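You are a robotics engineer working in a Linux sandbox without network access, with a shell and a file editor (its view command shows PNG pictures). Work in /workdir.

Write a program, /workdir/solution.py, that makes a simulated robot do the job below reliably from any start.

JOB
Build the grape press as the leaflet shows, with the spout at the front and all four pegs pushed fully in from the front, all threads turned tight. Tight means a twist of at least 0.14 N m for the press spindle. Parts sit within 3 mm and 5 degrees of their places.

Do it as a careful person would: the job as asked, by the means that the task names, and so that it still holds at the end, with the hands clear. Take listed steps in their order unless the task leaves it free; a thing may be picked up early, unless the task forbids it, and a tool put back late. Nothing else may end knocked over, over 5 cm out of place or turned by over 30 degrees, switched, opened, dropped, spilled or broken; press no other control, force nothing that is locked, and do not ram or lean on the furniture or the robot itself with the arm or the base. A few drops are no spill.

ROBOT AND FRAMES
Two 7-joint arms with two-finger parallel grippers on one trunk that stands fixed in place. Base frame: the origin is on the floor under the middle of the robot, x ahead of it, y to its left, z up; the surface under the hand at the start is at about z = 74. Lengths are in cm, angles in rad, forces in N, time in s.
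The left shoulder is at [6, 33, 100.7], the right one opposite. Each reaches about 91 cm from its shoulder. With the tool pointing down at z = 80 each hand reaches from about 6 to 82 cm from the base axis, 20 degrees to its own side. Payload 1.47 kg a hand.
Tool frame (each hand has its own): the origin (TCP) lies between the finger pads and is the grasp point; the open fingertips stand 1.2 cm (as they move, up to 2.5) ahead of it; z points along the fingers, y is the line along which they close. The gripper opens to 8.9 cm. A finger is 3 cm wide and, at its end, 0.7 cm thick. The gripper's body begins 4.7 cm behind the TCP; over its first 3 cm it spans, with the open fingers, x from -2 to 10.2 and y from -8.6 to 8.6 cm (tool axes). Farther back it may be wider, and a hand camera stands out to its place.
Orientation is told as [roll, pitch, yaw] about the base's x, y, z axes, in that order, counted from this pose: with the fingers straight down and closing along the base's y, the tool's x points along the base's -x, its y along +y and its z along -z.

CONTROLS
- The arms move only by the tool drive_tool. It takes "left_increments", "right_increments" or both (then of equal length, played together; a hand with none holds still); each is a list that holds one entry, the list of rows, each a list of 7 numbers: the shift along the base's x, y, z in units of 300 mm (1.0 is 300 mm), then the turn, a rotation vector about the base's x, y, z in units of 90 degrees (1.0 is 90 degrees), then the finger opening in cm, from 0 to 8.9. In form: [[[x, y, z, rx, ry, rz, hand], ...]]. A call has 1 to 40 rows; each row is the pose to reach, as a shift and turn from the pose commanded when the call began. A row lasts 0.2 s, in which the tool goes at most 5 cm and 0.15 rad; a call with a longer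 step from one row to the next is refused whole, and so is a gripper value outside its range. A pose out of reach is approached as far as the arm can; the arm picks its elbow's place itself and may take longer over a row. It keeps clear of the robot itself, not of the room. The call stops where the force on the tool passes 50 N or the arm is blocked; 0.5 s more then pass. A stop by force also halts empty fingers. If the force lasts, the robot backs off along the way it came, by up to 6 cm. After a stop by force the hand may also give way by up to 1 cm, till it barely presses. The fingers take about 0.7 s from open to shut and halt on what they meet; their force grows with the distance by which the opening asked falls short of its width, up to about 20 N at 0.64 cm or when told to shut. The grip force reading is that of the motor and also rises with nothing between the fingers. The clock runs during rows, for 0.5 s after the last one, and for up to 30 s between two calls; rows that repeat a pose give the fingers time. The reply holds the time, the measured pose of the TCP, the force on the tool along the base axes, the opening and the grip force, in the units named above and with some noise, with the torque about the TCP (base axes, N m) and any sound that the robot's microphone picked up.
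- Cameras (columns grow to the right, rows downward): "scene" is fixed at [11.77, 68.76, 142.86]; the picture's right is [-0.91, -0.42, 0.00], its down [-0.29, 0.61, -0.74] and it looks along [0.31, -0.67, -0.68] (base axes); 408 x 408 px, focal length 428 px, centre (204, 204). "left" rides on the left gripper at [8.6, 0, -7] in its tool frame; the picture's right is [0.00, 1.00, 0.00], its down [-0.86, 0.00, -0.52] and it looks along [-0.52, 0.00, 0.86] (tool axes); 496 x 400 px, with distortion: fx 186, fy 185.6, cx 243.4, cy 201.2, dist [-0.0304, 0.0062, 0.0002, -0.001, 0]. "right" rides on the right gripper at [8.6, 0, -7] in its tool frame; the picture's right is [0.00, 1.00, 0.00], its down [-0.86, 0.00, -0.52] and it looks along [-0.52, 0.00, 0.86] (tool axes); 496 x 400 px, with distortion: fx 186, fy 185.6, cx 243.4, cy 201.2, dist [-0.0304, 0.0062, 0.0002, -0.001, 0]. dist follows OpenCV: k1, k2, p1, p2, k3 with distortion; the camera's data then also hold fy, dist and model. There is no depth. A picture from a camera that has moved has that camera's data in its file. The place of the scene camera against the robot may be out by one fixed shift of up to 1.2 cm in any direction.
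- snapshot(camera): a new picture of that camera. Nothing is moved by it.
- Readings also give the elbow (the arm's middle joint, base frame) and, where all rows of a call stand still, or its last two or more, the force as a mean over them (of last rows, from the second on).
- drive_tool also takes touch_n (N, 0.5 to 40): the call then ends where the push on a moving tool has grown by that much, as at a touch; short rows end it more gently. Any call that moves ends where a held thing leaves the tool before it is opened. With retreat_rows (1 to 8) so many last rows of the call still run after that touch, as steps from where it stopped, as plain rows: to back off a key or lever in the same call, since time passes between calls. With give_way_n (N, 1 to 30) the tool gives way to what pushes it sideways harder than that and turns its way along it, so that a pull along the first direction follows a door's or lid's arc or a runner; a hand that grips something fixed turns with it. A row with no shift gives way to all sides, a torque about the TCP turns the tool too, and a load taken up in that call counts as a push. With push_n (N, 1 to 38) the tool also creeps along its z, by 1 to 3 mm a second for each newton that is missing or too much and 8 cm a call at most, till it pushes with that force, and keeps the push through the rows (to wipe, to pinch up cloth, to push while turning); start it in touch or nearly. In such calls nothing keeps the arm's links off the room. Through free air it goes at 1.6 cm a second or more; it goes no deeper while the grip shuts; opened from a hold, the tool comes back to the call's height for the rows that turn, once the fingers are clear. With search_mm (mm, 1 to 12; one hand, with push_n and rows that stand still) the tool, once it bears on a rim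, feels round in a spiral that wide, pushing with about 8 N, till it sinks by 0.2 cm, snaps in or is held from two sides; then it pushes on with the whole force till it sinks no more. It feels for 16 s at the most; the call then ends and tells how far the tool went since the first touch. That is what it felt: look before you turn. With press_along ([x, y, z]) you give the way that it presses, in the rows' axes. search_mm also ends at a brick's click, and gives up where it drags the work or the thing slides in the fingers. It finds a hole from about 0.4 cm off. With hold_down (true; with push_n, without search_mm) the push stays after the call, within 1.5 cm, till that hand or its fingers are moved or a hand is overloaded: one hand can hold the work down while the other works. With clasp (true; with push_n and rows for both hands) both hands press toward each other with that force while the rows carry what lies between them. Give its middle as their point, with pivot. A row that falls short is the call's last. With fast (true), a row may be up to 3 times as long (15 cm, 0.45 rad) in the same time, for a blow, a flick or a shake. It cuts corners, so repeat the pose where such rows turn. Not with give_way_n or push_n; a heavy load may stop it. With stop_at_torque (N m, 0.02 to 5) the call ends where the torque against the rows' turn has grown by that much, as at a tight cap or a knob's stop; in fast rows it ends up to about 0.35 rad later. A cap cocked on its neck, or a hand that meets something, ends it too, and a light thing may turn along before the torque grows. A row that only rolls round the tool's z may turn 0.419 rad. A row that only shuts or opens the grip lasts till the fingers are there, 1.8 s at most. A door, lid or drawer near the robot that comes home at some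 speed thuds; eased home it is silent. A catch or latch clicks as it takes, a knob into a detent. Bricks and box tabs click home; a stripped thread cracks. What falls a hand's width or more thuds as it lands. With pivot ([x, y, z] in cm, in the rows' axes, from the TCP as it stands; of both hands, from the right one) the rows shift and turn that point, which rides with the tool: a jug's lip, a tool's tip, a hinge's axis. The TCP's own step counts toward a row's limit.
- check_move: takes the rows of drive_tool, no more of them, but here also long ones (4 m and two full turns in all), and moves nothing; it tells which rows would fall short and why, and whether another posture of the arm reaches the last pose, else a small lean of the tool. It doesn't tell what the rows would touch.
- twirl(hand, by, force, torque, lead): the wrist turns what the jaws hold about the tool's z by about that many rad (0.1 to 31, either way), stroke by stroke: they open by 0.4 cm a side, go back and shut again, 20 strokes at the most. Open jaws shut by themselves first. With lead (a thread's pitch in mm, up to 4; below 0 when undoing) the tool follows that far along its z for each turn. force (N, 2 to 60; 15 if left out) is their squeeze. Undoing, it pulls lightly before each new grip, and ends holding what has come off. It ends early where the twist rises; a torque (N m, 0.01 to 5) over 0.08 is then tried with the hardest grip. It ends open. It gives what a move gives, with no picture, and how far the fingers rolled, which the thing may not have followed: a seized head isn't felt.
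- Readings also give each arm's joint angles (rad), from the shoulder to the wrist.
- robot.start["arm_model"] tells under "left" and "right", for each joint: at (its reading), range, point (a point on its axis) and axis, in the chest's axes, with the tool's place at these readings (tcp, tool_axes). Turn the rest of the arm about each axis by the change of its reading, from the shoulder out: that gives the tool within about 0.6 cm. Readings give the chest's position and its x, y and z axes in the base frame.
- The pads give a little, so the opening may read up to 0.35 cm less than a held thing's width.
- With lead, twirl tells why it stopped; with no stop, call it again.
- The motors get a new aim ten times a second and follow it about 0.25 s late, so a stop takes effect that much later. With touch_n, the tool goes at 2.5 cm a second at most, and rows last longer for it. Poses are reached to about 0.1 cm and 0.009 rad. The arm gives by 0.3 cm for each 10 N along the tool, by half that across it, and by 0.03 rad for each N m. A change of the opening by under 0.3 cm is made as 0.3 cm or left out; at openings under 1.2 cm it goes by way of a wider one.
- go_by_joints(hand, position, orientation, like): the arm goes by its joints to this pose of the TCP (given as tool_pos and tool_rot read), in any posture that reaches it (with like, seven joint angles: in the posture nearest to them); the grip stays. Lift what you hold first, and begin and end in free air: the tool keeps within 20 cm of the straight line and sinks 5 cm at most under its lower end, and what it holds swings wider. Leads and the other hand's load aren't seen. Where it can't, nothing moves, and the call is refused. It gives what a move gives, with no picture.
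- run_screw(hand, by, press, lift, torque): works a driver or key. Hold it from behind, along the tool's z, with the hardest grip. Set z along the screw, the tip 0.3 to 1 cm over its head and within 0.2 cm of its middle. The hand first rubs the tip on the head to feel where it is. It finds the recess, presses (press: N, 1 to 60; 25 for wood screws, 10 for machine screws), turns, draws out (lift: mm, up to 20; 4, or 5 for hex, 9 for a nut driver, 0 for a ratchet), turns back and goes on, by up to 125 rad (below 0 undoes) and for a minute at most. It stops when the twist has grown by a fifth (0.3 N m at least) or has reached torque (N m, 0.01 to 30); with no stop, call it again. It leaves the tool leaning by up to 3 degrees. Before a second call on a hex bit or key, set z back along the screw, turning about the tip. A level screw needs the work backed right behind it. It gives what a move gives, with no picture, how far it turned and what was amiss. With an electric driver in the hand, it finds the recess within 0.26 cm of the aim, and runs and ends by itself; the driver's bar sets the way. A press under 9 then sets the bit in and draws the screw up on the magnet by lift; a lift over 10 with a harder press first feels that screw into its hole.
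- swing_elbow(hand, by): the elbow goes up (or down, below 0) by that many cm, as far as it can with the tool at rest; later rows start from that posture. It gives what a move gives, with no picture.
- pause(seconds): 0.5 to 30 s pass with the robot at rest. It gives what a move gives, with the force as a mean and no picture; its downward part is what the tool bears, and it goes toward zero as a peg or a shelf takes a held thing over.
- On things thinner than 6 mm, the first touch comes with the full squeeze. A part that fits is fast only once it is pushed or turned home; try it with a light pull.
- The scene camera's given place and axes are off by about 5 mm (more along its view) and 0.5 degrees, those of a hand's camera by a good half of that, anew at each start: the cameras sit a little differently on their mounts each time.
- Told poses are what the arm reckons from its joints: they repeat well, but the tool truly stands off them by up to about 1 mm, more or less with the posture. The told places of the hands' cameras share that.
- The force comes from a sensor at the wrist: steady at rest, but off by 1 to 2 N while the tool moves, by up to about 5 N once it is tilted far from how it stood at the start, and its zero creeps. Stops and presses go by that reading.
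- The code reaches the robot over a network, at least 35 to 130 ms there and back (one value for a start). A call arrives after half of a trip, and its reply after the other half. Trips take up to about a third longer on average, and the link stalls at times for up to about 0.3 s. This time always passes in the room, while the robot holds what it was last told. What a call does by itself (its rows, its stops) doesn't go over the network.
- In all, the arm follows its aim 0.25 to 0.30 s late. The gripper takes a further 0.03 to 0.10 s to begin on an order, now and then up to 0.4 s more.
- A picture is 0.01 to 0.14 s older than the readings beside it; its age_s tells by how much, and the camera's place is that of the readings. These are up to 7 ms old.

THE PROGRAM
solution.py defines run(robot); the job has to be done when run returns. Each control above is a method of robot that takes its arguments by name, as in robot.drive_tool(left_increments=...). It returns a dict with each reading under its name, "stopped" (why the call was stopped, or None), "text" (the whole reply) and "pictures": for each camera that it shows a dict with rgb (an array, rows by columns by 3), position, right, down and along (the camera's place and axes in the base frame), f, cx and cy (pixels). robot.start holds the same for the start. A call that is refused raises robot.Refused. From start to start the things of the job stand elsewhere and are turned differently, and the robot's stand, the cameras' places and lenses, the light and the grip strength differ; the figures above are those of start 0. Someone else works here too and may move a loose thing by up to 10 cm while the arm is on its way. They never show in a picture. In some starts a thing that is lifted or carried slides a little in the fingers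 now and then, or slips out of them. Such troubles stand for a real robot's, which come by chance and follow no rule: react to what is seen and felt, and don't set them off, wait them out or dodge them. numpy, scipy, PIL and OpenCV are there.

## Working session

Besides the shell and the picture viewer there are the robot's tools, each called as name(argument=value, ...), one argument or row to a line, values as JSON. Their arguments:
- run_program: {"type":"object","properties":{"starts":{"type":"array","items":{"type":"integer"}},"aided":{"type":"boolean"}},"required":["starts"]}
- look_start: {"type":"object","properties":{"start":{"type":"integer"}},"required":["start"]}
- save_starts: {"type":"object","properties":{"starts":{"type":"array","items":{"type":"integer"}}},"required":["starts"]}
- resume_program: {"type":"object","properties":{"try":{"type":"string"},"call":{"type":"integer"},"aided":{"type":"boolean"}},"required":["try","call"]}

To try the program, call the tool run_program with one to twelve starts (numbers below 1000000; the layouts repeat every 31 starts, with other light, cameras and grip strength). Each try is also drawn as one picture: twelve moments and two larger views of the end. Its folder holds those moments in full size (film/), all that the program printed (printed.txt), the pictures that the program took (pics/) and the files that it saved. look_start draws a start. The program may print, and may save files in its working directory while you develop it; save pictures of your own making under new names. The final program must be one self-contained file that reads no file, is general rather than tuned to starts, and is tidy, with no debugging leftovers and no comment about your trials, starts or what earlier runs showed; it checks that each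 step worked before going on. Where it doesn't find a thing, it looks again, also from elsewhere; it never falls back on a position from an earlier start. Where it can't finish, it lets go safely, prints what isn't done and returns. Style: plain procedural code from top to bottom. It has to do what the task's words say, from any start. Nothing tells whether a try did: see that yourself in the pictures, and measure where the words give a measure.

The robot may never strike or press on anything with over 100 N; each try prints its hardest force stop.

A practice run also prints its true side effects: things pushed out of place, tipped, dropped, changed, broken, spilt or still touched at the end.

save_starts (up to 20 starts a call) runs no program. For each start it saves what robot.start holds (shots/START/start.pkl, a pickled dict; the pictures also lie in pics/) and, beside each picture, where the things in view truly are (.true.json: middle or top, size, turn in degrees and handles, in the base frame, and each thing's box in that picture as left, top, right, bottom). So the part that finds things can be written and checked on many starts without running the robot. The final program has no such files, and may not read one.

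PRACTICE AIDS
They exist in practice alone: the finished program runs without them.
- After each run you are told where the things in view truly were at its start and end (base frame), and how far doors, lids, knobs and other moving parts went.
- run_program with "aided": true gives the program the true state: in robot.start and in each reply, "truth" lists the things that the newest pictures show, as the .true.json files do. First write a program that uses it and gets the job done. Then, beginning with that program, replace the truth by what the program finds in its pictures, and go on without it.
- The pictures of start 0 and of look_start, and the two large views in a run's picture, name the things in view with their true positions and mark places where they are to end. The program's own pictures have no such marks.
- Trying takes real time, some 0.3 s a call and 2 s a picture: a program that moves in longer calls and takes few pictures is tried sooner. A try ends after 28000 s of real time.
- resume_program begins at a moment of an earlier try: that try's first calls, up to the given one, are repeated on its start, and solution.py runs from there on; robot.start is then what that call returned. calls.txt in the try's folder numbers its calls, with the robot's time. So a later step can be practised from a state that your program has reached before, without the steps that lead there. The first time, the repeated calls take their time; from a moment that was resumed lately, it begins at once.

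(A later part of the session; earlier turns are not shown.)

```bash
cd /workdir/dev; cat s5_do.py debug.py
```

```text
# ---------------------------------------------------------------- checking by eye

SURVEY = ((50, 60, 90, 30), (28, 44, 270, 15), (50, 45, 270, 15), (62, 30, 270, 30), (50, 30, 300, 30),
          (38, 30, 180, 30), (38, 15, 180, 30), (50, 15, 180, 30), (62, 15, 60, 30), (28, 12, 90, 15))
NEAR_REACHES, FAR_REACHES = (5, 4, 3, 2.5), (14, 10, 8, 6, 4, 3, 2.5, 2.5)


def survey():
    """Looks over the whole table with both hand cameras, each time from other places, and takes stock."""
    views, varied = [], np.sin(2.2 * state.surveys)
    for hand in HANDS:
        make_way_for(hand)
        set_fingers(hand, 0)
        for x, y, yaw, tilt in SURVEY:
            pose = pointing_down((x + 3 * varied, SIDE[hand] * (y - 4 * varied), 106), SIDE[hand] * yaw + 25 * varied, tilt)
            if go_to(hand, pose) or go_to(hand, shift(8 * Z) @ pose):
                views.append(snapshot(hand))
    take_stock(views)
    for base in loose("base"):
        base.pose, base.fitted = base.pose @ turn(Z, 180 * (base.pose[0, 0] < 0)), True
    state.surveys, state.stale = state.surveys + 1, False


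def forget(thing):
    """Gives up on the thing's place, so that it will be looked for anew."""
    state.things = [t for t in state.things if t is not thing]
    state.lost, state.stale = [t for t in state.lost[-3:] if t is not thing] + [thing], True


def refit(thing, views, narrow, wide):
    """Fits the thing to the pictures, by the wide belief only where that does clearly better; gives its likeness."""
    starts, results = [(thing.pose, narrow, NEAR_REACHES, 1.25), (thing.pose, wide, FAR_REACHES, 1)], []
    starts += [(thing.pose @ turn(Z, yaw), wide, NEAR_REACHES, 1.1) for yaw in (-20, 20) if thing.kind == "pan"]
    for thing.pose, belief, reaches, bonus in starts:
        fit([thing], views, [belief], reaches)
        results.append((likeness(thing, views), bonus, thing.pose))
    merit, _, thing.pose = max(results, key=lambda result: result[0] * result[1])
    return merit


def vanished(thing, view):
    """Whether the picture shows bare table where the thing is thought to be."""
    points = apply(thing.pose, skin(grown(thing.shape, -0.2), 0.6) * 1.0)
    points = points[(pixel_index(view, points) > 0) & (norm(points - view.place, axis=1) < 50)]
    for other in obstacles(thing):
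        points = points[~hidden(other, camera(view)[1], points)]
    return len(points) > 25 and colours(view)["table"][pixel_index(view, points)].mean() > 0.6


def look(hand):
    """A new picture, in which it is also checked that nothing has been moved away."""
    view = snapshot(hand)
    for thing in state.things:
        if not thing.fitted and not any(load and load.thing is thing for load in state.load.values()) and vanished(thing, view):
            forget(thing)
    return view


def check_on(hand, thing):
    """Looks from two sides at a part that the hand has just left; tells whether it is about where it should be."""
    views = [look(hand)]
    set_fingers(hand, 0)
    if any(travel(hand, posture) for posture in viewpoints(hand, thing, views[0].place)[:4]):
        views.append(look(hand))
    thing.merit = refit(thing, views, thing.belief + leeway(0.2, 1.5), thing.belief)
    if thing.merit < PLAUSIBLE:
        forget(thing)
    return thing.merit >= PLAUSIBLE


# ---------------------------------------------------------------- taking and placing

PECKS = ((0, 0), (0.25, 0), (-0.25, 0), (0, 0.25), (0, -0.25), (0.5, 0), (-0.5, 0))


def holding(hand):
    width = state.load[hand].width
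    return abs(state.reply[hand + "_grip_width"] - width) < min(0.45, width / 2)


def come_to(way, opening):
    """Brings a hand, opened so far, to the first pose of a way."""
    if not make_way_for(way.hand):
        return False
    set_fingers(way.hand, opening)
    return travel(way.hand, way.joints[0], way.chain[0])


def draw_back(hand, opening):
    set_fingers(hand, opening)
    state.load[hand] = None
    move(hand, tool(hand) @ shift(-STANDOFF * Z), 1.5)


def pick_up(thing, take):
    """Looks at the part from close by, grips it and lifts it; tells whether the hand holds it."""
    hand = take.hand
    if not come_to(take, take.opening):
        state.shunned.append(take.chain[1])
        return False
    confirmed = any(lost.kind == thing.kind and near(thing.kind, lost.pose, thing.pose, 0.8, 5) for lost in state.lost)
    least = PLAUSIBLE if confirmed else max(PLAUSIBLE, 0.6 * thing.merit)
    if refit(thing, [look(hand)], thing.belief + leeway(0.25, 1.5), thing.belief) < least:
        forget(thing)
    pose = thing.pose @ take.twin @ take.grip.pose
    if state.stale or np.abs((pose - take.chain[1]) * (8, 8, 8, 1)).max() > 0.6:
        return False
    if move(hand, pose @ shift(-4.5 * Z)) and move(hand, pose, 0.5, touch_n=6):
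        set_fingers(hand, 0)
        state.load[hand] = SimpleNamespace(thing=thing, pose=inv(take.grip.pose), width=take.grip.width)
        if holding(hand):
            move(hand, take.chain[2] @ inv(take.chain[1]) @ pose, 1.0)
            return True
    draw_back(hand, take.opening)
    state.shunned.append(pose)
    state.stale = True
    return False


def feel_in(hand, goal, pose):
    """Moves the tool gently to the pose and a little beyond; gives how far short of it the part met something."""
    beyond = 0 if state.load[hand].thing.kind == "peg" and goal.snug else 0.7
    for force in (4, 12):
        free = move(hand, shift(beyond * goal.way) @ pose, 0.2, touch_n=force)
        short = (pose[:3, 3] - tool(hand)[:3, 3]) @ goal.way
        if short < 0.3 or goal.snug and short > goal.depth - 0.7 or not holding(hand):
            break
    return -np.inf if free and beyond else short


def insert(hand, goal, pose):
    """Puts the part in its seat; where it meets a rim, it tries next to it. Tells whether it may be let go of."""
    across = np.cross(goal.way, tool(hand)[:3, 1])
    across /= norm(across)
    for a, b in PECKS:
        end = shift(a * across + b * np.cross(goal.way, across)) @ pose
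        before = shift(-(goal.depth + 0.6) * goal.way) @ end
        move(hand, before, 0.7, touch_n=5)
        short = feel_in(hand, goal, end)
        if not holding(hand) or not goal.snug or -1 < short < max(0.35, goal.depth - 2):
            return True
        move(hand, before, 1.0)
        if short < -1:
            break
    return False


def deliver(hand, goals):
    """Carries the part in the hand to one of the goals and puts it in; gives the way by which that was done."""
    load = state.load[hand]
    grip = SimpleNamespace(pose=inv(load.pose), openings=(load.width + GAP, load.width + TIGHT_GAP), cost=0)
    ways = ways_to_place(load.thing.kind, [SimpleNamespace(hand=hand, grip=grip)], goals, obstacles(load.thing))
    way = next((way for way in sorted(ways, key=effort)[:6] if holding(hand) and travel(hand, way.joints[0], way.chain[0])), None)
    if way is None or not holding(hand):
        return None
    if insert(hand, way.goal, way.chain[1]):
        return way
    move(hand, way.chain[0], 1.0)
    state.shunned.append(way.chain[1])
    return None


def put_back(take):
    """Puts the part in the hand down where it was taken or, failing that, right below."""
    hand = take.hand
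    pose = take.chain[1] if travel(hand, take.joints[2], take.chain[2]) else shift((TABLE - tool(hand)[2, 3]) * Z) @ tool(hand)
    if holding(hand):
        feel_in(hand, goal_at(pose), pose)
    state.shunned.append(pose)


def transfer(plan):
    """Carries out a plan; gives the goal at which the part has been left, if it is in a seat."""
    thing, hand = plan.thing, plan.take.hand
    if not pick_up(thing, plan.take):
        return None
    way = deliver(hand, plan.goals)
    if way is None and holding(hand):
        put_back(plan.take)
    if way is None and not holding(hand):
        state.load[hand] = None
        forget(thing)
        return None
    if way:
        thing.pose, thing.belief = way.goal.pose, ANYHOW if way.goal.snug else ON_TABLE
    draw_back(hand, (way or plan.take).opening)
    if way and way.goal.snug and thing.kind == "peg":
        return way.goal
    return way.goal if check_on(hand, thing) and way and way.goal.snug and sits_at(thing, way.goal) else None


# ---------------------------------------------------------------- pegs and spindle

FRAME_GIVE = 0.7  # how far the top of the frame rocks back in its joints under a firm push
TIGHT = 0.22  # N m, well over what is asked
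SPINDLE_DOWN = 17.5  # the height of the spindle's tip over the table when it bears on the block


def come_to_push(peg, home):
    """Brings shut fingers in front of the peg; gives the way in which they are to push it."""
    return next((push for push in ways_to_push(peg, home, PEG_OUT + 2)[:6] if come_to(push, 0)), None)


def push_to(push, way, beyond, force):
    """Pushes toward so far beyond the peg's home, with that force at most; gives how far beyond it the fingers came."""
    pushing = -np.dot(state.reply[push.hand + "_wrist_force"], way)
    move(push.hand, shift(beyond * way) @ push.home, 0.15, touch_n=float(np.clip(force - pushing, 3, 40)))
    return (tool(push.hand)[:3, 3] - push.home[:3, 3]) @ way


def push_home(peg, goal):
    """Pushes a peg that sticks in its hole fully in; tells whether it is felt to stand fast there."""
    home, give = goal.pose @ shift(PEG_OUT * Z), FRAME_GIVE if fitted("beam") else 0.1
    for _ in range(3):
        push = come_to_push(peg, home)
        if push is None:
            break
        move(push.hand, shift(-(PEG_OUT + 0.8) * goal.way) @ push.home, 0.5, touch_n=6)
        depths = []
        for force in (30, 36, 38, 38):
            depths.append(push_to(push, goal.way, give + 1.6, force) - give)
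            if len(depths) > 1 and depths[-1] - depths[-2] < 0.08:
                break
        move(push.hand, push.chain[0], 1.0)
        peg.pose = shift(min(max(depths), 0) * goal.way) @ home
        if -0.28 < max(depths) < 0.5:
            for beam in fitted("beam"):
                check_on(push.hand, beam)
            return True
        state.shunned.append(push.chain[1])
    return False


def reseat(peg):
    """Eases a peg that may have crept out back home, without rocking the frame; tells whether it is there."""
    push, way = come_to_push(peg, peg.pose), peg.pose[:3, 2]
    if push is None:
        return False
    move(push.hand, shift(-1.2 * way) @ push.home, 0.5, touch_n=6)
    aim = depth = 0.2
    for _ in range(4):
        aim += 0.2 - depth
        depth = push_to(push, way, min(aim, 1.5), 30)
        if depth > 0.1:
            break
    move(push.hand, push.chain[0], 1.0)
    return depth > -0.15


def twist(hand):
    return state.reply[hand + "_torque"][2]


def clockwise(hand, angle, step):
    """Rows that turn the tool clockwise, seen from above."""
    count = int(np.clip(np.ceil(abs(angle) / step), 1, 40))
    return [[0, 0, 0, 0, 0, -angle * k / count / (np.pi / 2), state.opening[hand]] for k in range(1, count + 1)]


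def wrist_play(hand):
    """How far the wrist, pointing down, can still roll against and with the clock."""
    arm, joints = state.arms[hand], measured_joints(hand)
    play = np.array([joints[6] - arm.low[6], arm.high[6] - joints[6]]) - 0.2
    return play if forward(hand, joints[None])[1][0, 6, 2] < 0 else play[::-1]


def stroke(hand, idle):
    """Turns the gripped spindle by half a turn, and slowly on where it meets resistance; tells whether it took the full twist."""
    if not drive(hand, clockwise(hand, min(np.pi, wrist_play(hand)[1]), 0.2), push_n=4, stop_at_torque=0.08):
        return False
    for _ in range(3):
        borne, play = twist(hand) - idle, wrist_play(hand)[1]
        if borne >= TIGHT or play < 0.1:
            break
        stopped = drive(hand, clockwise(hand, min(0.8, play), 0.02), stop_at_torque=max(0.03, TIGHT - borne))
        if stopped:
            return "torque" in stopped
    return twist(hand) - idle >= TIGHT


def tighten():
    """Screws the spindle down by its hub; tells whether it ended down and tight."""
    spindle, nut = fitted("spindle")[0], fitted("beam")[0].pose[:2, 3]
    takes = sorted(ways_to_take(spindle, obstacles(spindle), HUB_GRIPS), key=effort)
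    hand = next((take.hand for take in takes if come_to(take, take.opening)), None)
    for _ in range(16 if hand else 0):
        refit(spindle, [look(hand)], leeway((0.1, 0.1, 0.15), (1, 1, 3)), leeway((0.2, 0.2, 0.6), (2, 2, 20)))
        above = shift((*nut, spindle.pose[2, 3] + STANDOFF)) @ turn(Z, np.degrees(np.arctan2(*spindle.pose[1::-1, 0])))
        above = above @ HUB_GRIPS[0].pose
        back = wrist_play(hand)[0]
        drive(hand, clockwise(hand, (back + turn_between(above, tool(hand))[2]) % np.pi - back, 0.4))
        above = min((above, above @ turn(Z, 180)), key=lambda pose: norm(turn_between(pose, tool(hand))))
        tight = False
        if move(hand, shift(-3.5 * Z) @ above) and move(hand, shift(-STANDOFF * Z) @ above, 0.5, touch_n=6):
            idle = twist(hand)
            set_fingers(hand, 0)
            start = tool(hand)
            if abs(state.reply[hand + "_grip_width"] - HUB_GRIPS[0].width) < 0.45:
                tight = stroke(hand, idle)
                spindle.pose = tool(hand) @ inv(start) @ spindle.pose
        draw_back(hand, HUB_GRIPS[0].openings[0])
        if tight and spindle.pose[2, 3] < TABLE + SPINDLE_DOWN + 0.4:
            return True
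    return False


# ---------------------------------------------------------------- the job

def begin(robot):
    """Reads the robot's state and takes both arms to the sides."""
    state.robot, state.reply = robot, robot.start
    state.arms = {hand: read_arm(hand) for hand in HANDS}
    state.opening = {hand: 0.0 for hand in HANDS}
    state.load = {hand: None for hand in HANDS}
    state.cameras = {hand: camera_on(hand, robot.start["pictures"][hand]) for hand in HANDS}
    state.mounts = {hand: np.zeros(6) for hand in HANDS}
    state.things, state.lost, state.clutter, state.shunned = [], [], [UNSEEN], []
    state.table, state.surveys, state.stale = None, 0, True
    for hand in HANDS:
        pose = tool(hand)
        move(hand, shift((0, SIDE[hand] * max(0, 34 - SIDE[hand] * pose[1, 3]), 108 - pose[2, 3])) @ pose)
    for hand in HANDS:
        park(hand)
    state.parked = arms_now()


def steps_left():
    steps = list(STEPS)
    for thing in state.things:
        if thing.fitted and thing.kind in PARTS:
            steps.remove(thing.kind)
    return steps


def add_part(steps):
    """Does the first of these steps; tells whether the part is in its place."""
    kind = steps[0]
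    for _ in range(10):
        if state.stale or not loose(kind) or not fitted("base"):
            survey()
            state.stale = bool(missing()) and state.surveys < 3
            if fitted("base") and not state.stale:
                for plan in filter(None, map(plan_aside, boxed_in(steps))):
                    transfer(plan)
            continue
        goals = places(kind)
        part, goal = next(((part, goal) for part in loose(kind) for goal in goals if sits_at(part, goal)), (None, None))
        if part is None:
            plan = plan_step(loose(kind), goals)
            state.stale = plan is None
            part, goal = plan and plan.thing, plan and transfer(plan)
        if goal and (kind != "peg" or push_home(part, goal)):
            part.fitted = True
            return True
        if goal:
            forget(part)
    return False


def run(robot):
    begin(robot)
    for _ in range(2 * len(STEPS)):
        if not steps_left() or not add_part(steps_left()):
            break
    if steps_left():
        print("Not done: fitting", ", ".join(steps_left()), "and tightening the spindle.")
    elif not tighten():
        print("Not done: the spindle isn't tight.")
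    elif not all([reseat(peg) for peg in fitted("peg") if peg.pose[2, 3] > TABLE + 10]):
        print("Not done: an upper peg isn't fully in.")
    else:
        print(f"The press is built, and its spindle took a twist of {TIGHT} N m.")
    for hand in HANDS:
        park(hand)


# ---- DEBUG
import time as _time, pickle as _pickle, functools as _ft
np.set_printoptions(precision=2, suppress=True, linewidth=170)
_N={'must pan':'pan','grape basket':'basket','pressing plate':'plate','thrust block':'block','press beam':'beam','press post':'post','walnut peg':'peg','press spindle':'spindle'}
_D=SimpleNamespace(truth=None,n=0,calls=0,log=open('log.txt','w'),last=None,t0=_time.time())
def _log(*a):
    print('%4.0f c%d'%(state.reply['t'],_D.calls),*a,file=_D.log,flush=True)
def _err(th):
    ts=[t for t in _D.truth or [] if _N.get(t['name'])==th.kind]
    if not ts: return ''
    t=min(ts,key=lambda t:norm(middle(th)-t['centre']));return 'err%s t%s'%(middle(th)-t['centre'],t.get('tilt'))
class _R:
    def __init__(s,r): s.r=r;s.start=r.start;s.Refused=r.Refused
    def __getattr__(s,n):
        def f(**k):
            _D.calls+=1
            if _D.calls>1500 or _time.time()-_D.t0>4500: raise RuntimeError('budget')
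            try: o=getattr(s.r,n)(**k)
            except s.r.Refused as e: _log('REFUSED',n,str(e)[:200]);raise
            if n=='snapshot': _D.truth=(o.get('truth') or [])+((_D.truth or []) if getattr(_D,'sn',0)==_D.calls-1 else []);_D.sn=_D.calls;_D.last=o['pictures']
            else:
                x=[l for l in o['text'].split('\n') if any(w in l.lower() for w in('sound','short','heard','thud','click','felt','left the','sank','crack'))]
                if o['stopped'] and 'as was asked' not in o['stopped'] or x: _log('   ~',n,{a:b for a,b in k.items() if 'incr' not in a and a not in('position','orientation','like')},str(o['stopped'])[:90],[l[:170] for l in x],'F',[o[h+'_wrist_force'] for h in HANDS if h in str(list(k)[0])+str(k.get('hand'))])
            return o
        return f
def _wrap(name,before=None,after=None):
    f=globals()[name]
    def g(*a,**k):
        c=before(*a) if before else None;t=_time.time();r=f(*a,**k)
        if after: after(r,c,_time.time()-t,*a)
        return r
    globals()[name]=g
def _td(p): return 'tilt%.0f dir%.0f cam%s'%(np.degrees(np.arccos(np.clip(-p[2,2],-1,1))),np.degrees(np.arctan2(p[1,2],p[0,2])),p[:3,0].round(1))
def _dump(tag,**k):
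    _D.n+=1;_pickle.dump(dict(tag=tag,things=[(t.kind,t.pose,t.fitted,t.belief) for t in state.things],clutter=[(t.kind,t.pose) for t in state.clutter],mounts=state.mounts,cameras=state.cameras,tints=state.tints,table=state.table,truth=_D.truth,reply={a:b for a,b in state.reply.items() if a!='pictures'},**k),open('d%03d_%s.pkl'%(_D.n,tag),'wb'))
def _snap(r,c,dt,hand): r.raw=(hand,_D.last[hand],{a:b for a,b in state.reply.items() if a!='pictures'},_D.truth)
_wrap('snapshot',after=_snap)
def _refit(r,c,dt,th,views,a,b):
    _dump('fit_'+th.kind,views=[v.raw for v in views],start=c,end=th.pose,kind=th.kind,beliefs=(a,b))
    cc=CENTRE[th.kind]
    _log('   fit#%d'%_D.n,th.kind,'m%.2f'%r,'moved',(apply(th.pose,cc)-apply(c,cc))[0],np.degrees(turn_between(c,th.pose)).round(1),_err(th))
_wrap('refit',lambda th,*a:th.pose,_refit)
def _stock(r,c,dt,views):
    _dump('stock',views=[v.raw for v in views]);_log('STOCK#%d'%_D.n,len(views),'%.0fs'%dt,'missing',missing(),' '.join('%s%s%.2f'%(t.kind,middle(t).round(0)[:2],t.merit) for t in state.things if not t.fitted))
_wrap('take_stock',after=_stock)
_wrap('plan_step',after=lambda r,c,dt,parts,g:_log('PLAN',parts[0].kind,'%.0fs'%dt,r and (r.thing.kind,middle(r.thing).round(0),r.take.hand,round(r.cost,1),_td(r.take.chain[1]),_td(r.place.chain[1]),'' if r.place.goal.snug else 'ASIDE')) or (r is None and _dump('noplan')))
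_wrap('boxed_in',after=lambda r,c,dt,s:r and _log('BOXED',[t.kind for t in r]))
_wrap('pick_up',after=lambda r,c,dt,th,tk:_log('  pick',th.kind,r,'w',state.reply[tk.hand+'_grip_width']))
_wrap('insert',after=lambda r,c,dt,h,g,p:_log('  insert',r,'off',tool(h)[:3,3]-p[:3,3],'F',state.reply[h+'_wrist_force'],'w',state.reply[h+'_grip_width']))
_wrap('sits_at',after=lambda r,c,dt,th,g:norm(middle(th)-g.pose[:3,3])<9 and _log('  sits',r,np.round(offset(th.kind,th.pose,g.pose),2)))
_wrap('push_home',after=lambda r,c,dt,p,h:_log('  home',r,_D.push));_D.push=[]
_wrap('push_to',after=lambda r,c,dt,p,*a:_D.push.append((round(float(r),2),state.reply[p.hand+'_wrist_force'][0])))
_wrap('reseat',after=lambda r,c,dt,p:(_log('  reseat',r,_D.push),_D.push.clear()))
_wrap('stroke',after=lambda r,c,dt,h,i:_log('  stroke',r,'idle',i,state.reply[h+'_torque'],'z',tool(h)[2,3].round(2),'J7',measured_joints(h)[6]))
_wrap('ways_to_push',before=lambda *a:_D.push.append('|'))
_wrap('push_home',after=lambda *a:_D.push.clear())
_wrap('forget',after=lambda r,c,dt,th:_log('  FORGET',th.kind,middle(th).round(0)))
_wrap('put_back',before=lambda t:_log('  PUT BACK'))
_wrap('feel_in',after=lambda r,c,dt,h,g,p:_log('   feel %.2f'%r,state.reply[h+'_wrist_force']))
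_wrap('hop',after=lambda r,c,dt,h,q,*a:np.abs((measured_joints(h)-q)@np.array([[1,0,1,0,0,0,0],[0,1,0,0,0,0,0],[0,0,0,1,0,0,0],[0,0,0,0,0,1,0],[0,0,0,0,1,0,1]]).T).max()>.25 and _log('  HOP OFF',q,measured_joints(h)))
_wrap('travel',after=lambda r,c,dt,*a:r or _log('  TRAVEL FAILED',a[0],a[1]))
def _inhand(tag,hand):
    ld=state.load[hand]
    if not ld: return
    v=snapshot(hand);th=ld.thing;old=th.pose;th.pose=tool(hand)@ld.pose;ts=[t for t in v.raw[3] or [] if _N.get(t['name'])==th.kind]
    _dump(tag+'_'+th.kind,views=[v.raw],end=th.pose,kind=th.kind)
    if ts:
        t=min(ts,key=lambda t:norm(middle(th)-t['centre']))
        _log('   INHAND#%d'%_D.n,tag,(t['centre']-middle(th))@tool(hand)[:3,:3],'tilt %s/%.0f'%(t.get('tilt'),np.degrees(np.arccos(th.pose[2,2].clip(-1,1)))))
    th.pose=old
_wrap('insert',before=lambda h,g,p:_inhand('hover',h))
_wrap('deliver',before=lambda h,g:_inhand('lift',h))
def _held(r,c,dt,h):
    if state.load[h] and not hasattr(state.load[h],'seen'): state.load[h].seen=1;_inhand('grip',h)
_wrap('holding',after=_held)
_run=run
def run(robot):
    t=_time.time()
    try: _run(_R(robot))
    finally: _log('END real %.0f'%(_time.time()-t))
```

```bash
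cd /workdir/dev; cat ../tmp/e.py; cat offl.py; cat ../tmp/n1.py; cat lg.sh
```

```text
def restore(robot,f):
    d=_pickle.load(open(f,'rb'));state.robot=robot;state.reply=robot.start if 'left_tool_pos' in robot.start else d['reply']
    state.arms={h:read_arm(h) for h in HANDS};state.things=[]
    for k,p,ft,b in d['things']:
        t=new_thing(k,p);t.fitted=ft;t.belief=b;t.merit=.6;state.things.append(t)
    state.clutter=[new_thing(k,p) for k,p in d['clutter']];state.mounts=d['mounts'];state.tints=d['tints'];state.table=d['table'];state.cameras=d['cameras']
    state.opening={h:0. for h in HANDS};state.load={h:None for h in HANDS};state.lost=[];state.shunned=[];state.surveys=1;state.stale=False
    state.idle={h:np.full((1,3),999.) for h in HANDS}
    state.parked={h:skeleton(h,postures(h,PARKED[h][None,None],[])[0][0])[1][0] for h in HANDS}
    return d
def T(tag,cams=('scene',)):
    tr=[t for c in cams for t in state.robot.snapshot(camera=c).get('truth') or []]
    _log('TRUTH',tag,sorted({(t['name'][-6:],*t['centre'],t['yaw']) for t in tr if t['centre'][2]>87.5 and 'leaf' not in t['name']}),{h:state.reply[h+'_wrist_force'] for h in HANDS})
def run(robot):
    d=restore(_R(robot),'/workdir/runs/025_start4/d063_hover_spindle.pkl');h='left'
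    sp=loose('spindle')[0];state.load[h]=SimpleNamespace(thing=sp,pose=inv(tool(h))@d['end'],width=2.05)
    goal=min(places('spindle'),key=lambda g:offset('spindle',g.pose,d['end'])[1]);pose=shift(-4.5*Z)@tool(h)
    C=('scene','left');T('hover',C)
    move(h,shift(2.6*Z)@pose,.7,touch_n=5);T('before',C)
    for z in(1.5,.5,0,-.2,-.7):
        r=move(h,shift(z*Z)@pose,.2,touch_n=4);T('down %s %.2f'%(r,tool(h)[2,3]-pose[2,3]),C)
        if not r: break
    sp.pose=goal.pose;sp.belief=ANYHOW
    set_fingers(h,3.65);T('open',C);state.load[h]=None
    move(h,tool(h)@shift(-7*Z),1.5);T('back',C)
    check_on(h,sp);T('checked',C);sp.fitted=True
    _log(tighten());T('tight',C)
    for p in fitted('peg'):
        if p.pose[2,3]>84: reseat(p);T('reseat',('scene','left','right'))
    for h in HANDS: park(h)
import pickle,sys,time
for f in('s0_parts','s1_arm','s2_see','s3_find','s4_plan','s5_do'): exec(compile(open(f'/workdir/dev/{f}.py').read(),f,'exec'))
def cams(n):
    st=pickle.load(open(f'/workdir/shots/{n%31}/start.pkl','rb'));state.reply=st;state.cameras={h:camera_on(h,st['pictures'][h]) for h in HANDS}
def load(n,skip=()):
    cams(n)
    sh=pickle.load(open(f'/workdir/data/s{n}.pkl','rb'))
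    state.mounts={h:np.zeros(6) for h in HANDS};state.things=[];state.lost=[];state.clutter=[];views=[];truth={}
    for k,(h,p,r,t) in enumerate(sh):
        for x in t or []: truth[(x['name'],tuple(x['centre']))]=x
        if k%10 in skip: continue
        state.reply=r;v=read_view(h,p);v.rgb=p['rgb'][:len(v.free)];views.append(v)
    state.tints={h:table_tint([v for v in views if v.hand==h]) for h in HANDS}
    return views,list(truth.values())
NAMES={'must pan':'pan','grape basket':'basket','pressing plate':'plate','thrust block':'block','press beam':'beam','press post':'post','walnut peg':'peg','press spindle':'spindle','peg holder':'peg holder','post holder':'post holder','press leaflet':'leaflet'}
PAINT=dict(table=(128,128,128),maple=(120,255,255),oak=(0,140,255),walnut=(20,50,110),red=(0,0,255),paper=(255,255,255),steel=(255,200,120),floor=(180,130,200),clay=(255,0,255),green=(0,200,0),dark=(90,0,0))
def paint(v):
    return (sum(colours(v)[n].astype(np.float32)[:,None]*np.float32(c) for n,c in PAINT.items()).reshape(*v.free.shape,3)*(0.4+0.6*v.free[...,None])).astype(np.uint8)
def overlay(v,things,s=2):
    im=cv2.resize(v.rgb[:,:,::-1],None,fx=s,fy=s,interpolation=cv2.INTER_CUBIC).copy()
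    im[cv2.resize((~v.free).astype(np.uint8),None,fx=s,fy=s,interpolation=0)>0]//=np.uint8([1,2,2])
    for t in things:
        p,n=visible_edges(v,t)
        for q in project(v,apply(t.pose,p))[0]: cv2.circle(im,(int(((q[0]+.5)*s-.5)*16),int(((q[1]+.5)*s-.5)*16)),14,(255,255,0),-1,cv2.LINE_AA,4)
    return im
def mont(ims,cols,out='/workdir/tmp/a.png'):
    ims=list(ims)
    while len(ims)%cols: ims.append(np.zeros_like(ims[0]))
    cv2.imwrite(out,np.vstack([np.hstack(ims[i:i+cols]) for i in range(0,len(ims),cols)]))
def truth_of(kind,tr): return [t for t in tr if NAMES.get(t['name'])==kind]
def err(thing,tr):
    ts=truth_of(thing.kind,tr)
    if not ts: return np.zeros(3)*np.nan,None
    t=min(ts,key=lambda t:norm(middle(thing)-t['centre']))
    return middle(thing)-t['centre'],t
def yaw_of(p): return np.degrees(np.arctan2(p[1,0],p[0,0]))
np.set_printoptions(precision=2,suppress=True,linewidth=160)
LAYOUTS=(0,1,4,6,7,9,12,16,18,21,25,30)
def load_fit(n):
    V,tr=load(n);ths,state.mounts,state.table=pickle.load(open(f'/workdir/data/fit{n}.pkl','rb'))
    state.things=[new_thing(k,p) for k,p in ths];return V,tr
def crop(v,th,size=300,half=None,things=None):
    c,l=project(v,middle(th)[None]);r=(half or SIZE[th.kind]*1.05)*v.focal[0]/l[0,2];s=size/2/r
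    M=np.float32([[s,0,size/2-s*c[0,0]],[0,s,size/2-s*c[0,1]]])
    im=cv2.warpAffine(v.rgb[:,:,::-1],M,(size,size),flags=cv2.INTER_CUBIC)
    m=cv2.warpAffine((~v.free).astype(np.uint8),M,(size,size),flags=0);im[m>0]//=np.uint8([1,2,2])
    for t in [th] if things is None else things:
        p,n=visible_edges(v,t)
        if not len(p): continue
        q=project(v,apply(t.pose,p))[0];o,st=find_edges(v,q,n,3)
        for a,g in zip(q@M[:,:2].T+M[:,2],st*np.exp(-(o/1.2)**2)): cv2.circle(im,(int(a[0]*16),int(a[1]*16)),18,(255,255,0) if g>.5 else (255,0,255),-1,cv2.LINE_AA,4)
    return im
def load_stock(n):
    V,tr=load(n);ths,state.mounts,state.table,state.clutter=pickle.load(open(f'/workdir/data/stock{n}.pkl','rb'))
    state.things=[new_thing(k,p) for k,p,a in ths]
    for t,(k,p,a) in zip(state.things,ths): t.belief=ANYHOW if a else ON_TABLE;t.merit=.6
    return V,tr
def fake_robot():
    st=pickle.load(open('/workdir/shots/0/start.pkl','rb'));state.robot=SimpleNamespace(start=st);state.reply=st
    state.arms={h:read_arm(h) for h in HANDS};state.idle={h:np.full((1,3),999.) for h in HANDS};state.load={h:None for h in HANDS};state.shunned=[];state.lost=[]
    state.parked={h:postures(h,pointing_down((24,SIDE[h]*80,112),180+SIDE[h]*69)[None,None],[])[0][0,0] for h in HANDS}
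    state.pq=state.parked;state.idle=state.parked={h:skeleton(h,state.parked[h][None])[1][0] for h in HANDS}
def load_world(n):
    ths,state.mounts,state.table,state.clutter=pickle.load(open(f'/workdir/data/stock{n}.pkl','rb'))
    state.things=[new_thing(k,p) for k,p,a in ths];b=state.things[0];b.fitted=True;b.pose=b.pose@turn(Z,180*(b.pose[0,0]<0));fake_robot()
def tdesc(p): return 'tilt%3.0f dir%4.0f cam%s'%(np.degrees(np.arccos(np.clip(-p[2,2],-1,1))),np.degrees(np.arctan2(p[1,2],p[0,2])),p[:3,0].round(1))
ORDER=("pan","basket","plate","block","post","post","peg","peg","beam","peg","peg","spindle")
def advance(k):
    for kind in ORDER[:k]:
        th=[x for x in state.things if x.kind==kind and not x.fitted][0];th.pose=places(kind)[0].pose@(shift(2.2*Z) if kind=='peg' else SAME);th.fitted=True
def limiter(pose,width,things):
    pts,pads=hand_points(width+GAP);P=apply(pose,pts)
    c=[((P[:,2]-TABLE-pads).min(),'table'),(room(P+0,pads,[]),'clutter/table')]+[((distance_to(t.shape,apply(inv(t.pose),P))-pads).min(),t.kind) for t in things]
    return min(c,key=lambda x:x[0])
def why(options,things,hands=HANDS,top=4):
    options=[o for o in options if o.chain[1][2,2]<.1]
    L=[min([limiter(p,o.grip.width,things) for p in o.chain[:]],key=lambda x:x[0]) for o in options]
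    ok=[o for o,l in zip(options,L) if l[0]>0]
    print('    options',len(options),'clear',len(ok),'best',[(round(float(l[0]),2),l[1],tdesc(o.chain[1])) for l,o in sorted(zip(L,options),key=lambda x:-x[0][0])[:top]])
    if ok: print('    ik',{h:int(np.isfinite(postures(h,np.array([o.chain for o in ok]),things)[1]).sum()) for h in hands})
def diagnose(thing,goals,things=None):
    global workable
    things=obstacles(thing) if things is None else things;w=workable
    def spy(o,h,t):
        why(o[::max(1,len(o)//1500)],t,h);r=w(o,h,t);print('    workable',len(r));return r
    workable=spy
    print('  plan',bool(plan_transfer(thing,goals,things)));workable=w
import glob
def load_dump(run,n):
    f=glob.glob(f'/workdir/runs/{run}/d{n:03d}_*.pkl')[0];d=pickle.load(open(f,'rb'));cams(int(run.split('start')[1]));fake_robot();state.cameras=d.get('cameras',state.cameras)
    state.things=[]
    for k,p,ft,b in d['things']:
        t=new_thing(k,p);t.fitted=ft;t.belief=b;t.merit=.6;state.things.append(t)
    state.clutter=[new_thing(k,p) for k,p in d['clutter']];state.mounts=d['mounts'];state.tints=d['tints'];state.table=d['table']
    V=[]
    for h,p,r,t in d.get('views',[]):
        state.reply=r;v=read_view(h,p);v.rgb=p['rgb'][:len(v.free)];v.truth=t;V.append(v)
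        if 'cameras' not in d and d['tag']!='stock': v.place=np.array(p['position']);v.axes=Rotation.from_matrix([p['right'],p['down'],p['along']]).as_matrix()
    state.reply=d['reply'];state.opening={h:state.reply[h+'_grip_width'] for h in HANDS}
    th=None
    if 'end' in d: th=min(state.things,key=lambda t:np.abs(t.pose-d['end']).sum())
    return d,V,th
exec(open('/workdir/dev/offl.py').read())
import cProfile,pstats
for a in sys.argv[1:]:
    r,n,kind=a.split(':');d,V,_=load_dump(r,int(n));print(a,[(t.kind,middle(t).round(0)) for t in loose(kind)],middle(fitted('base')[0]))
    for th in loose(kind): diagnose(th,places(kind))
    pr=cProfile.Profile();pr.enable();t=time.time();p=plan_step(loose(kind),places(kind));pr.disable();print('plan_step',bool(p),time.time()-t)
    if time.time()-t>20: pstats.Stats(pr).sort_stats('cumtime').print_stats(14)
#!/bin/bash
# lg.sh run [from-pattern] : compact log
sed -e 's/np.float64//g; s/array//g; s/stopped in row \([0-9]*\) ([a-z]* hand): the force on the tool changed by as much as was asked; the */touch@\1/; s/drive_tool //; s/  */ /g' /workdir/runs/$1/log.txt | sed -n "/${2:-.}/,\$p" | cut -c1-${3:-200}
```

```bash
cd /workdir/dev; cat s0_parts.py s1_arm.py s2_see.py s3_find.py s4_plan.py s5_do.py debug.py ../tmp/e.py > ../solution.py; python3 -c "import ast;ast.parse(open('/workdir/solution.py').read())"; grep -n "hover\|c54[0-9]" ../runs/025_start4/log.txt | tail -5; sed -n '540,550p' ../runs/025_start4/calls.txt | cut -c1-160; timeout 500 python3 ../tmp/n1.py 025_start3:27:post
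```

```text
113: 702 c449    INHAND#53 hover [-0.17  0.04  0.44] tilt 89/91
126: 767 c489    INHAND#58 hover [-0.15 -0.    0.34] tilt 89/90
139: 861 c545    INHAND#63 hover [ 0.04 -0.02 -0.15] tilt 1/0
140: 867 c547    feel -0.11 [0.5, -0.6, 0.2]
141: 867 c547   insert True off [ 0.08  0.01 -0.11] F [0.5, -0.6, 0.2] w 2.05
540 855.7 s go_by_joints
541 857.2 s go_by_joints
542 858.8 s go_by_joints
543 860.3 s go_by_joints
544 861.2 s go_by_joints
545 861.3 s snapshot
546 862.7 s drive_tool
547 866.7 s drive_tool
548 868.1 s drive_tool
549 869.8 s drive_tool
550 869.9 s snapshot
025_start3:27:post [('post', array([58., 24., 76.]))] [55.01  7.98 77.5 ]
    options 284 clear 0 best [(-0.48, 'base', 'tilt 45 dir -14 cam[ 0.7 -0.2  0.7]'), (-0.56, 'base', 'tilt 45 dir -14 cam[ 0.7 -0.2  0.7]'), (-0.59, 'base', 'tilt 30 dir -14 cam[ 0.8 -0.2  0.5]'), (-0.62, 'base', 'tilt 45 dir -14 cam[ 0.7 -0.2  0.7]')]
    workable 0
    options 568 clear 0 best [(-0.4, 'base', 'tilt 46 dir  -2 cam[ 0.7 -0.3  0.7]'), (-0.53, 'base', 'tilt 32 dir   6 cam[ 0.8 -0.3  0.5]'), (-0.53, 'base', 'tilt 32 dir   6 cam[-0.8  0.3 -0.5]'), (-0.59, 'table', 'tilt 46 dir  -2 cam[ 0.7 -0.3  0.7]')]
    workable 0
    options 0 clear 0 best []
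    workable 0
  plan False
plan_step False 1.2492685317993164
```

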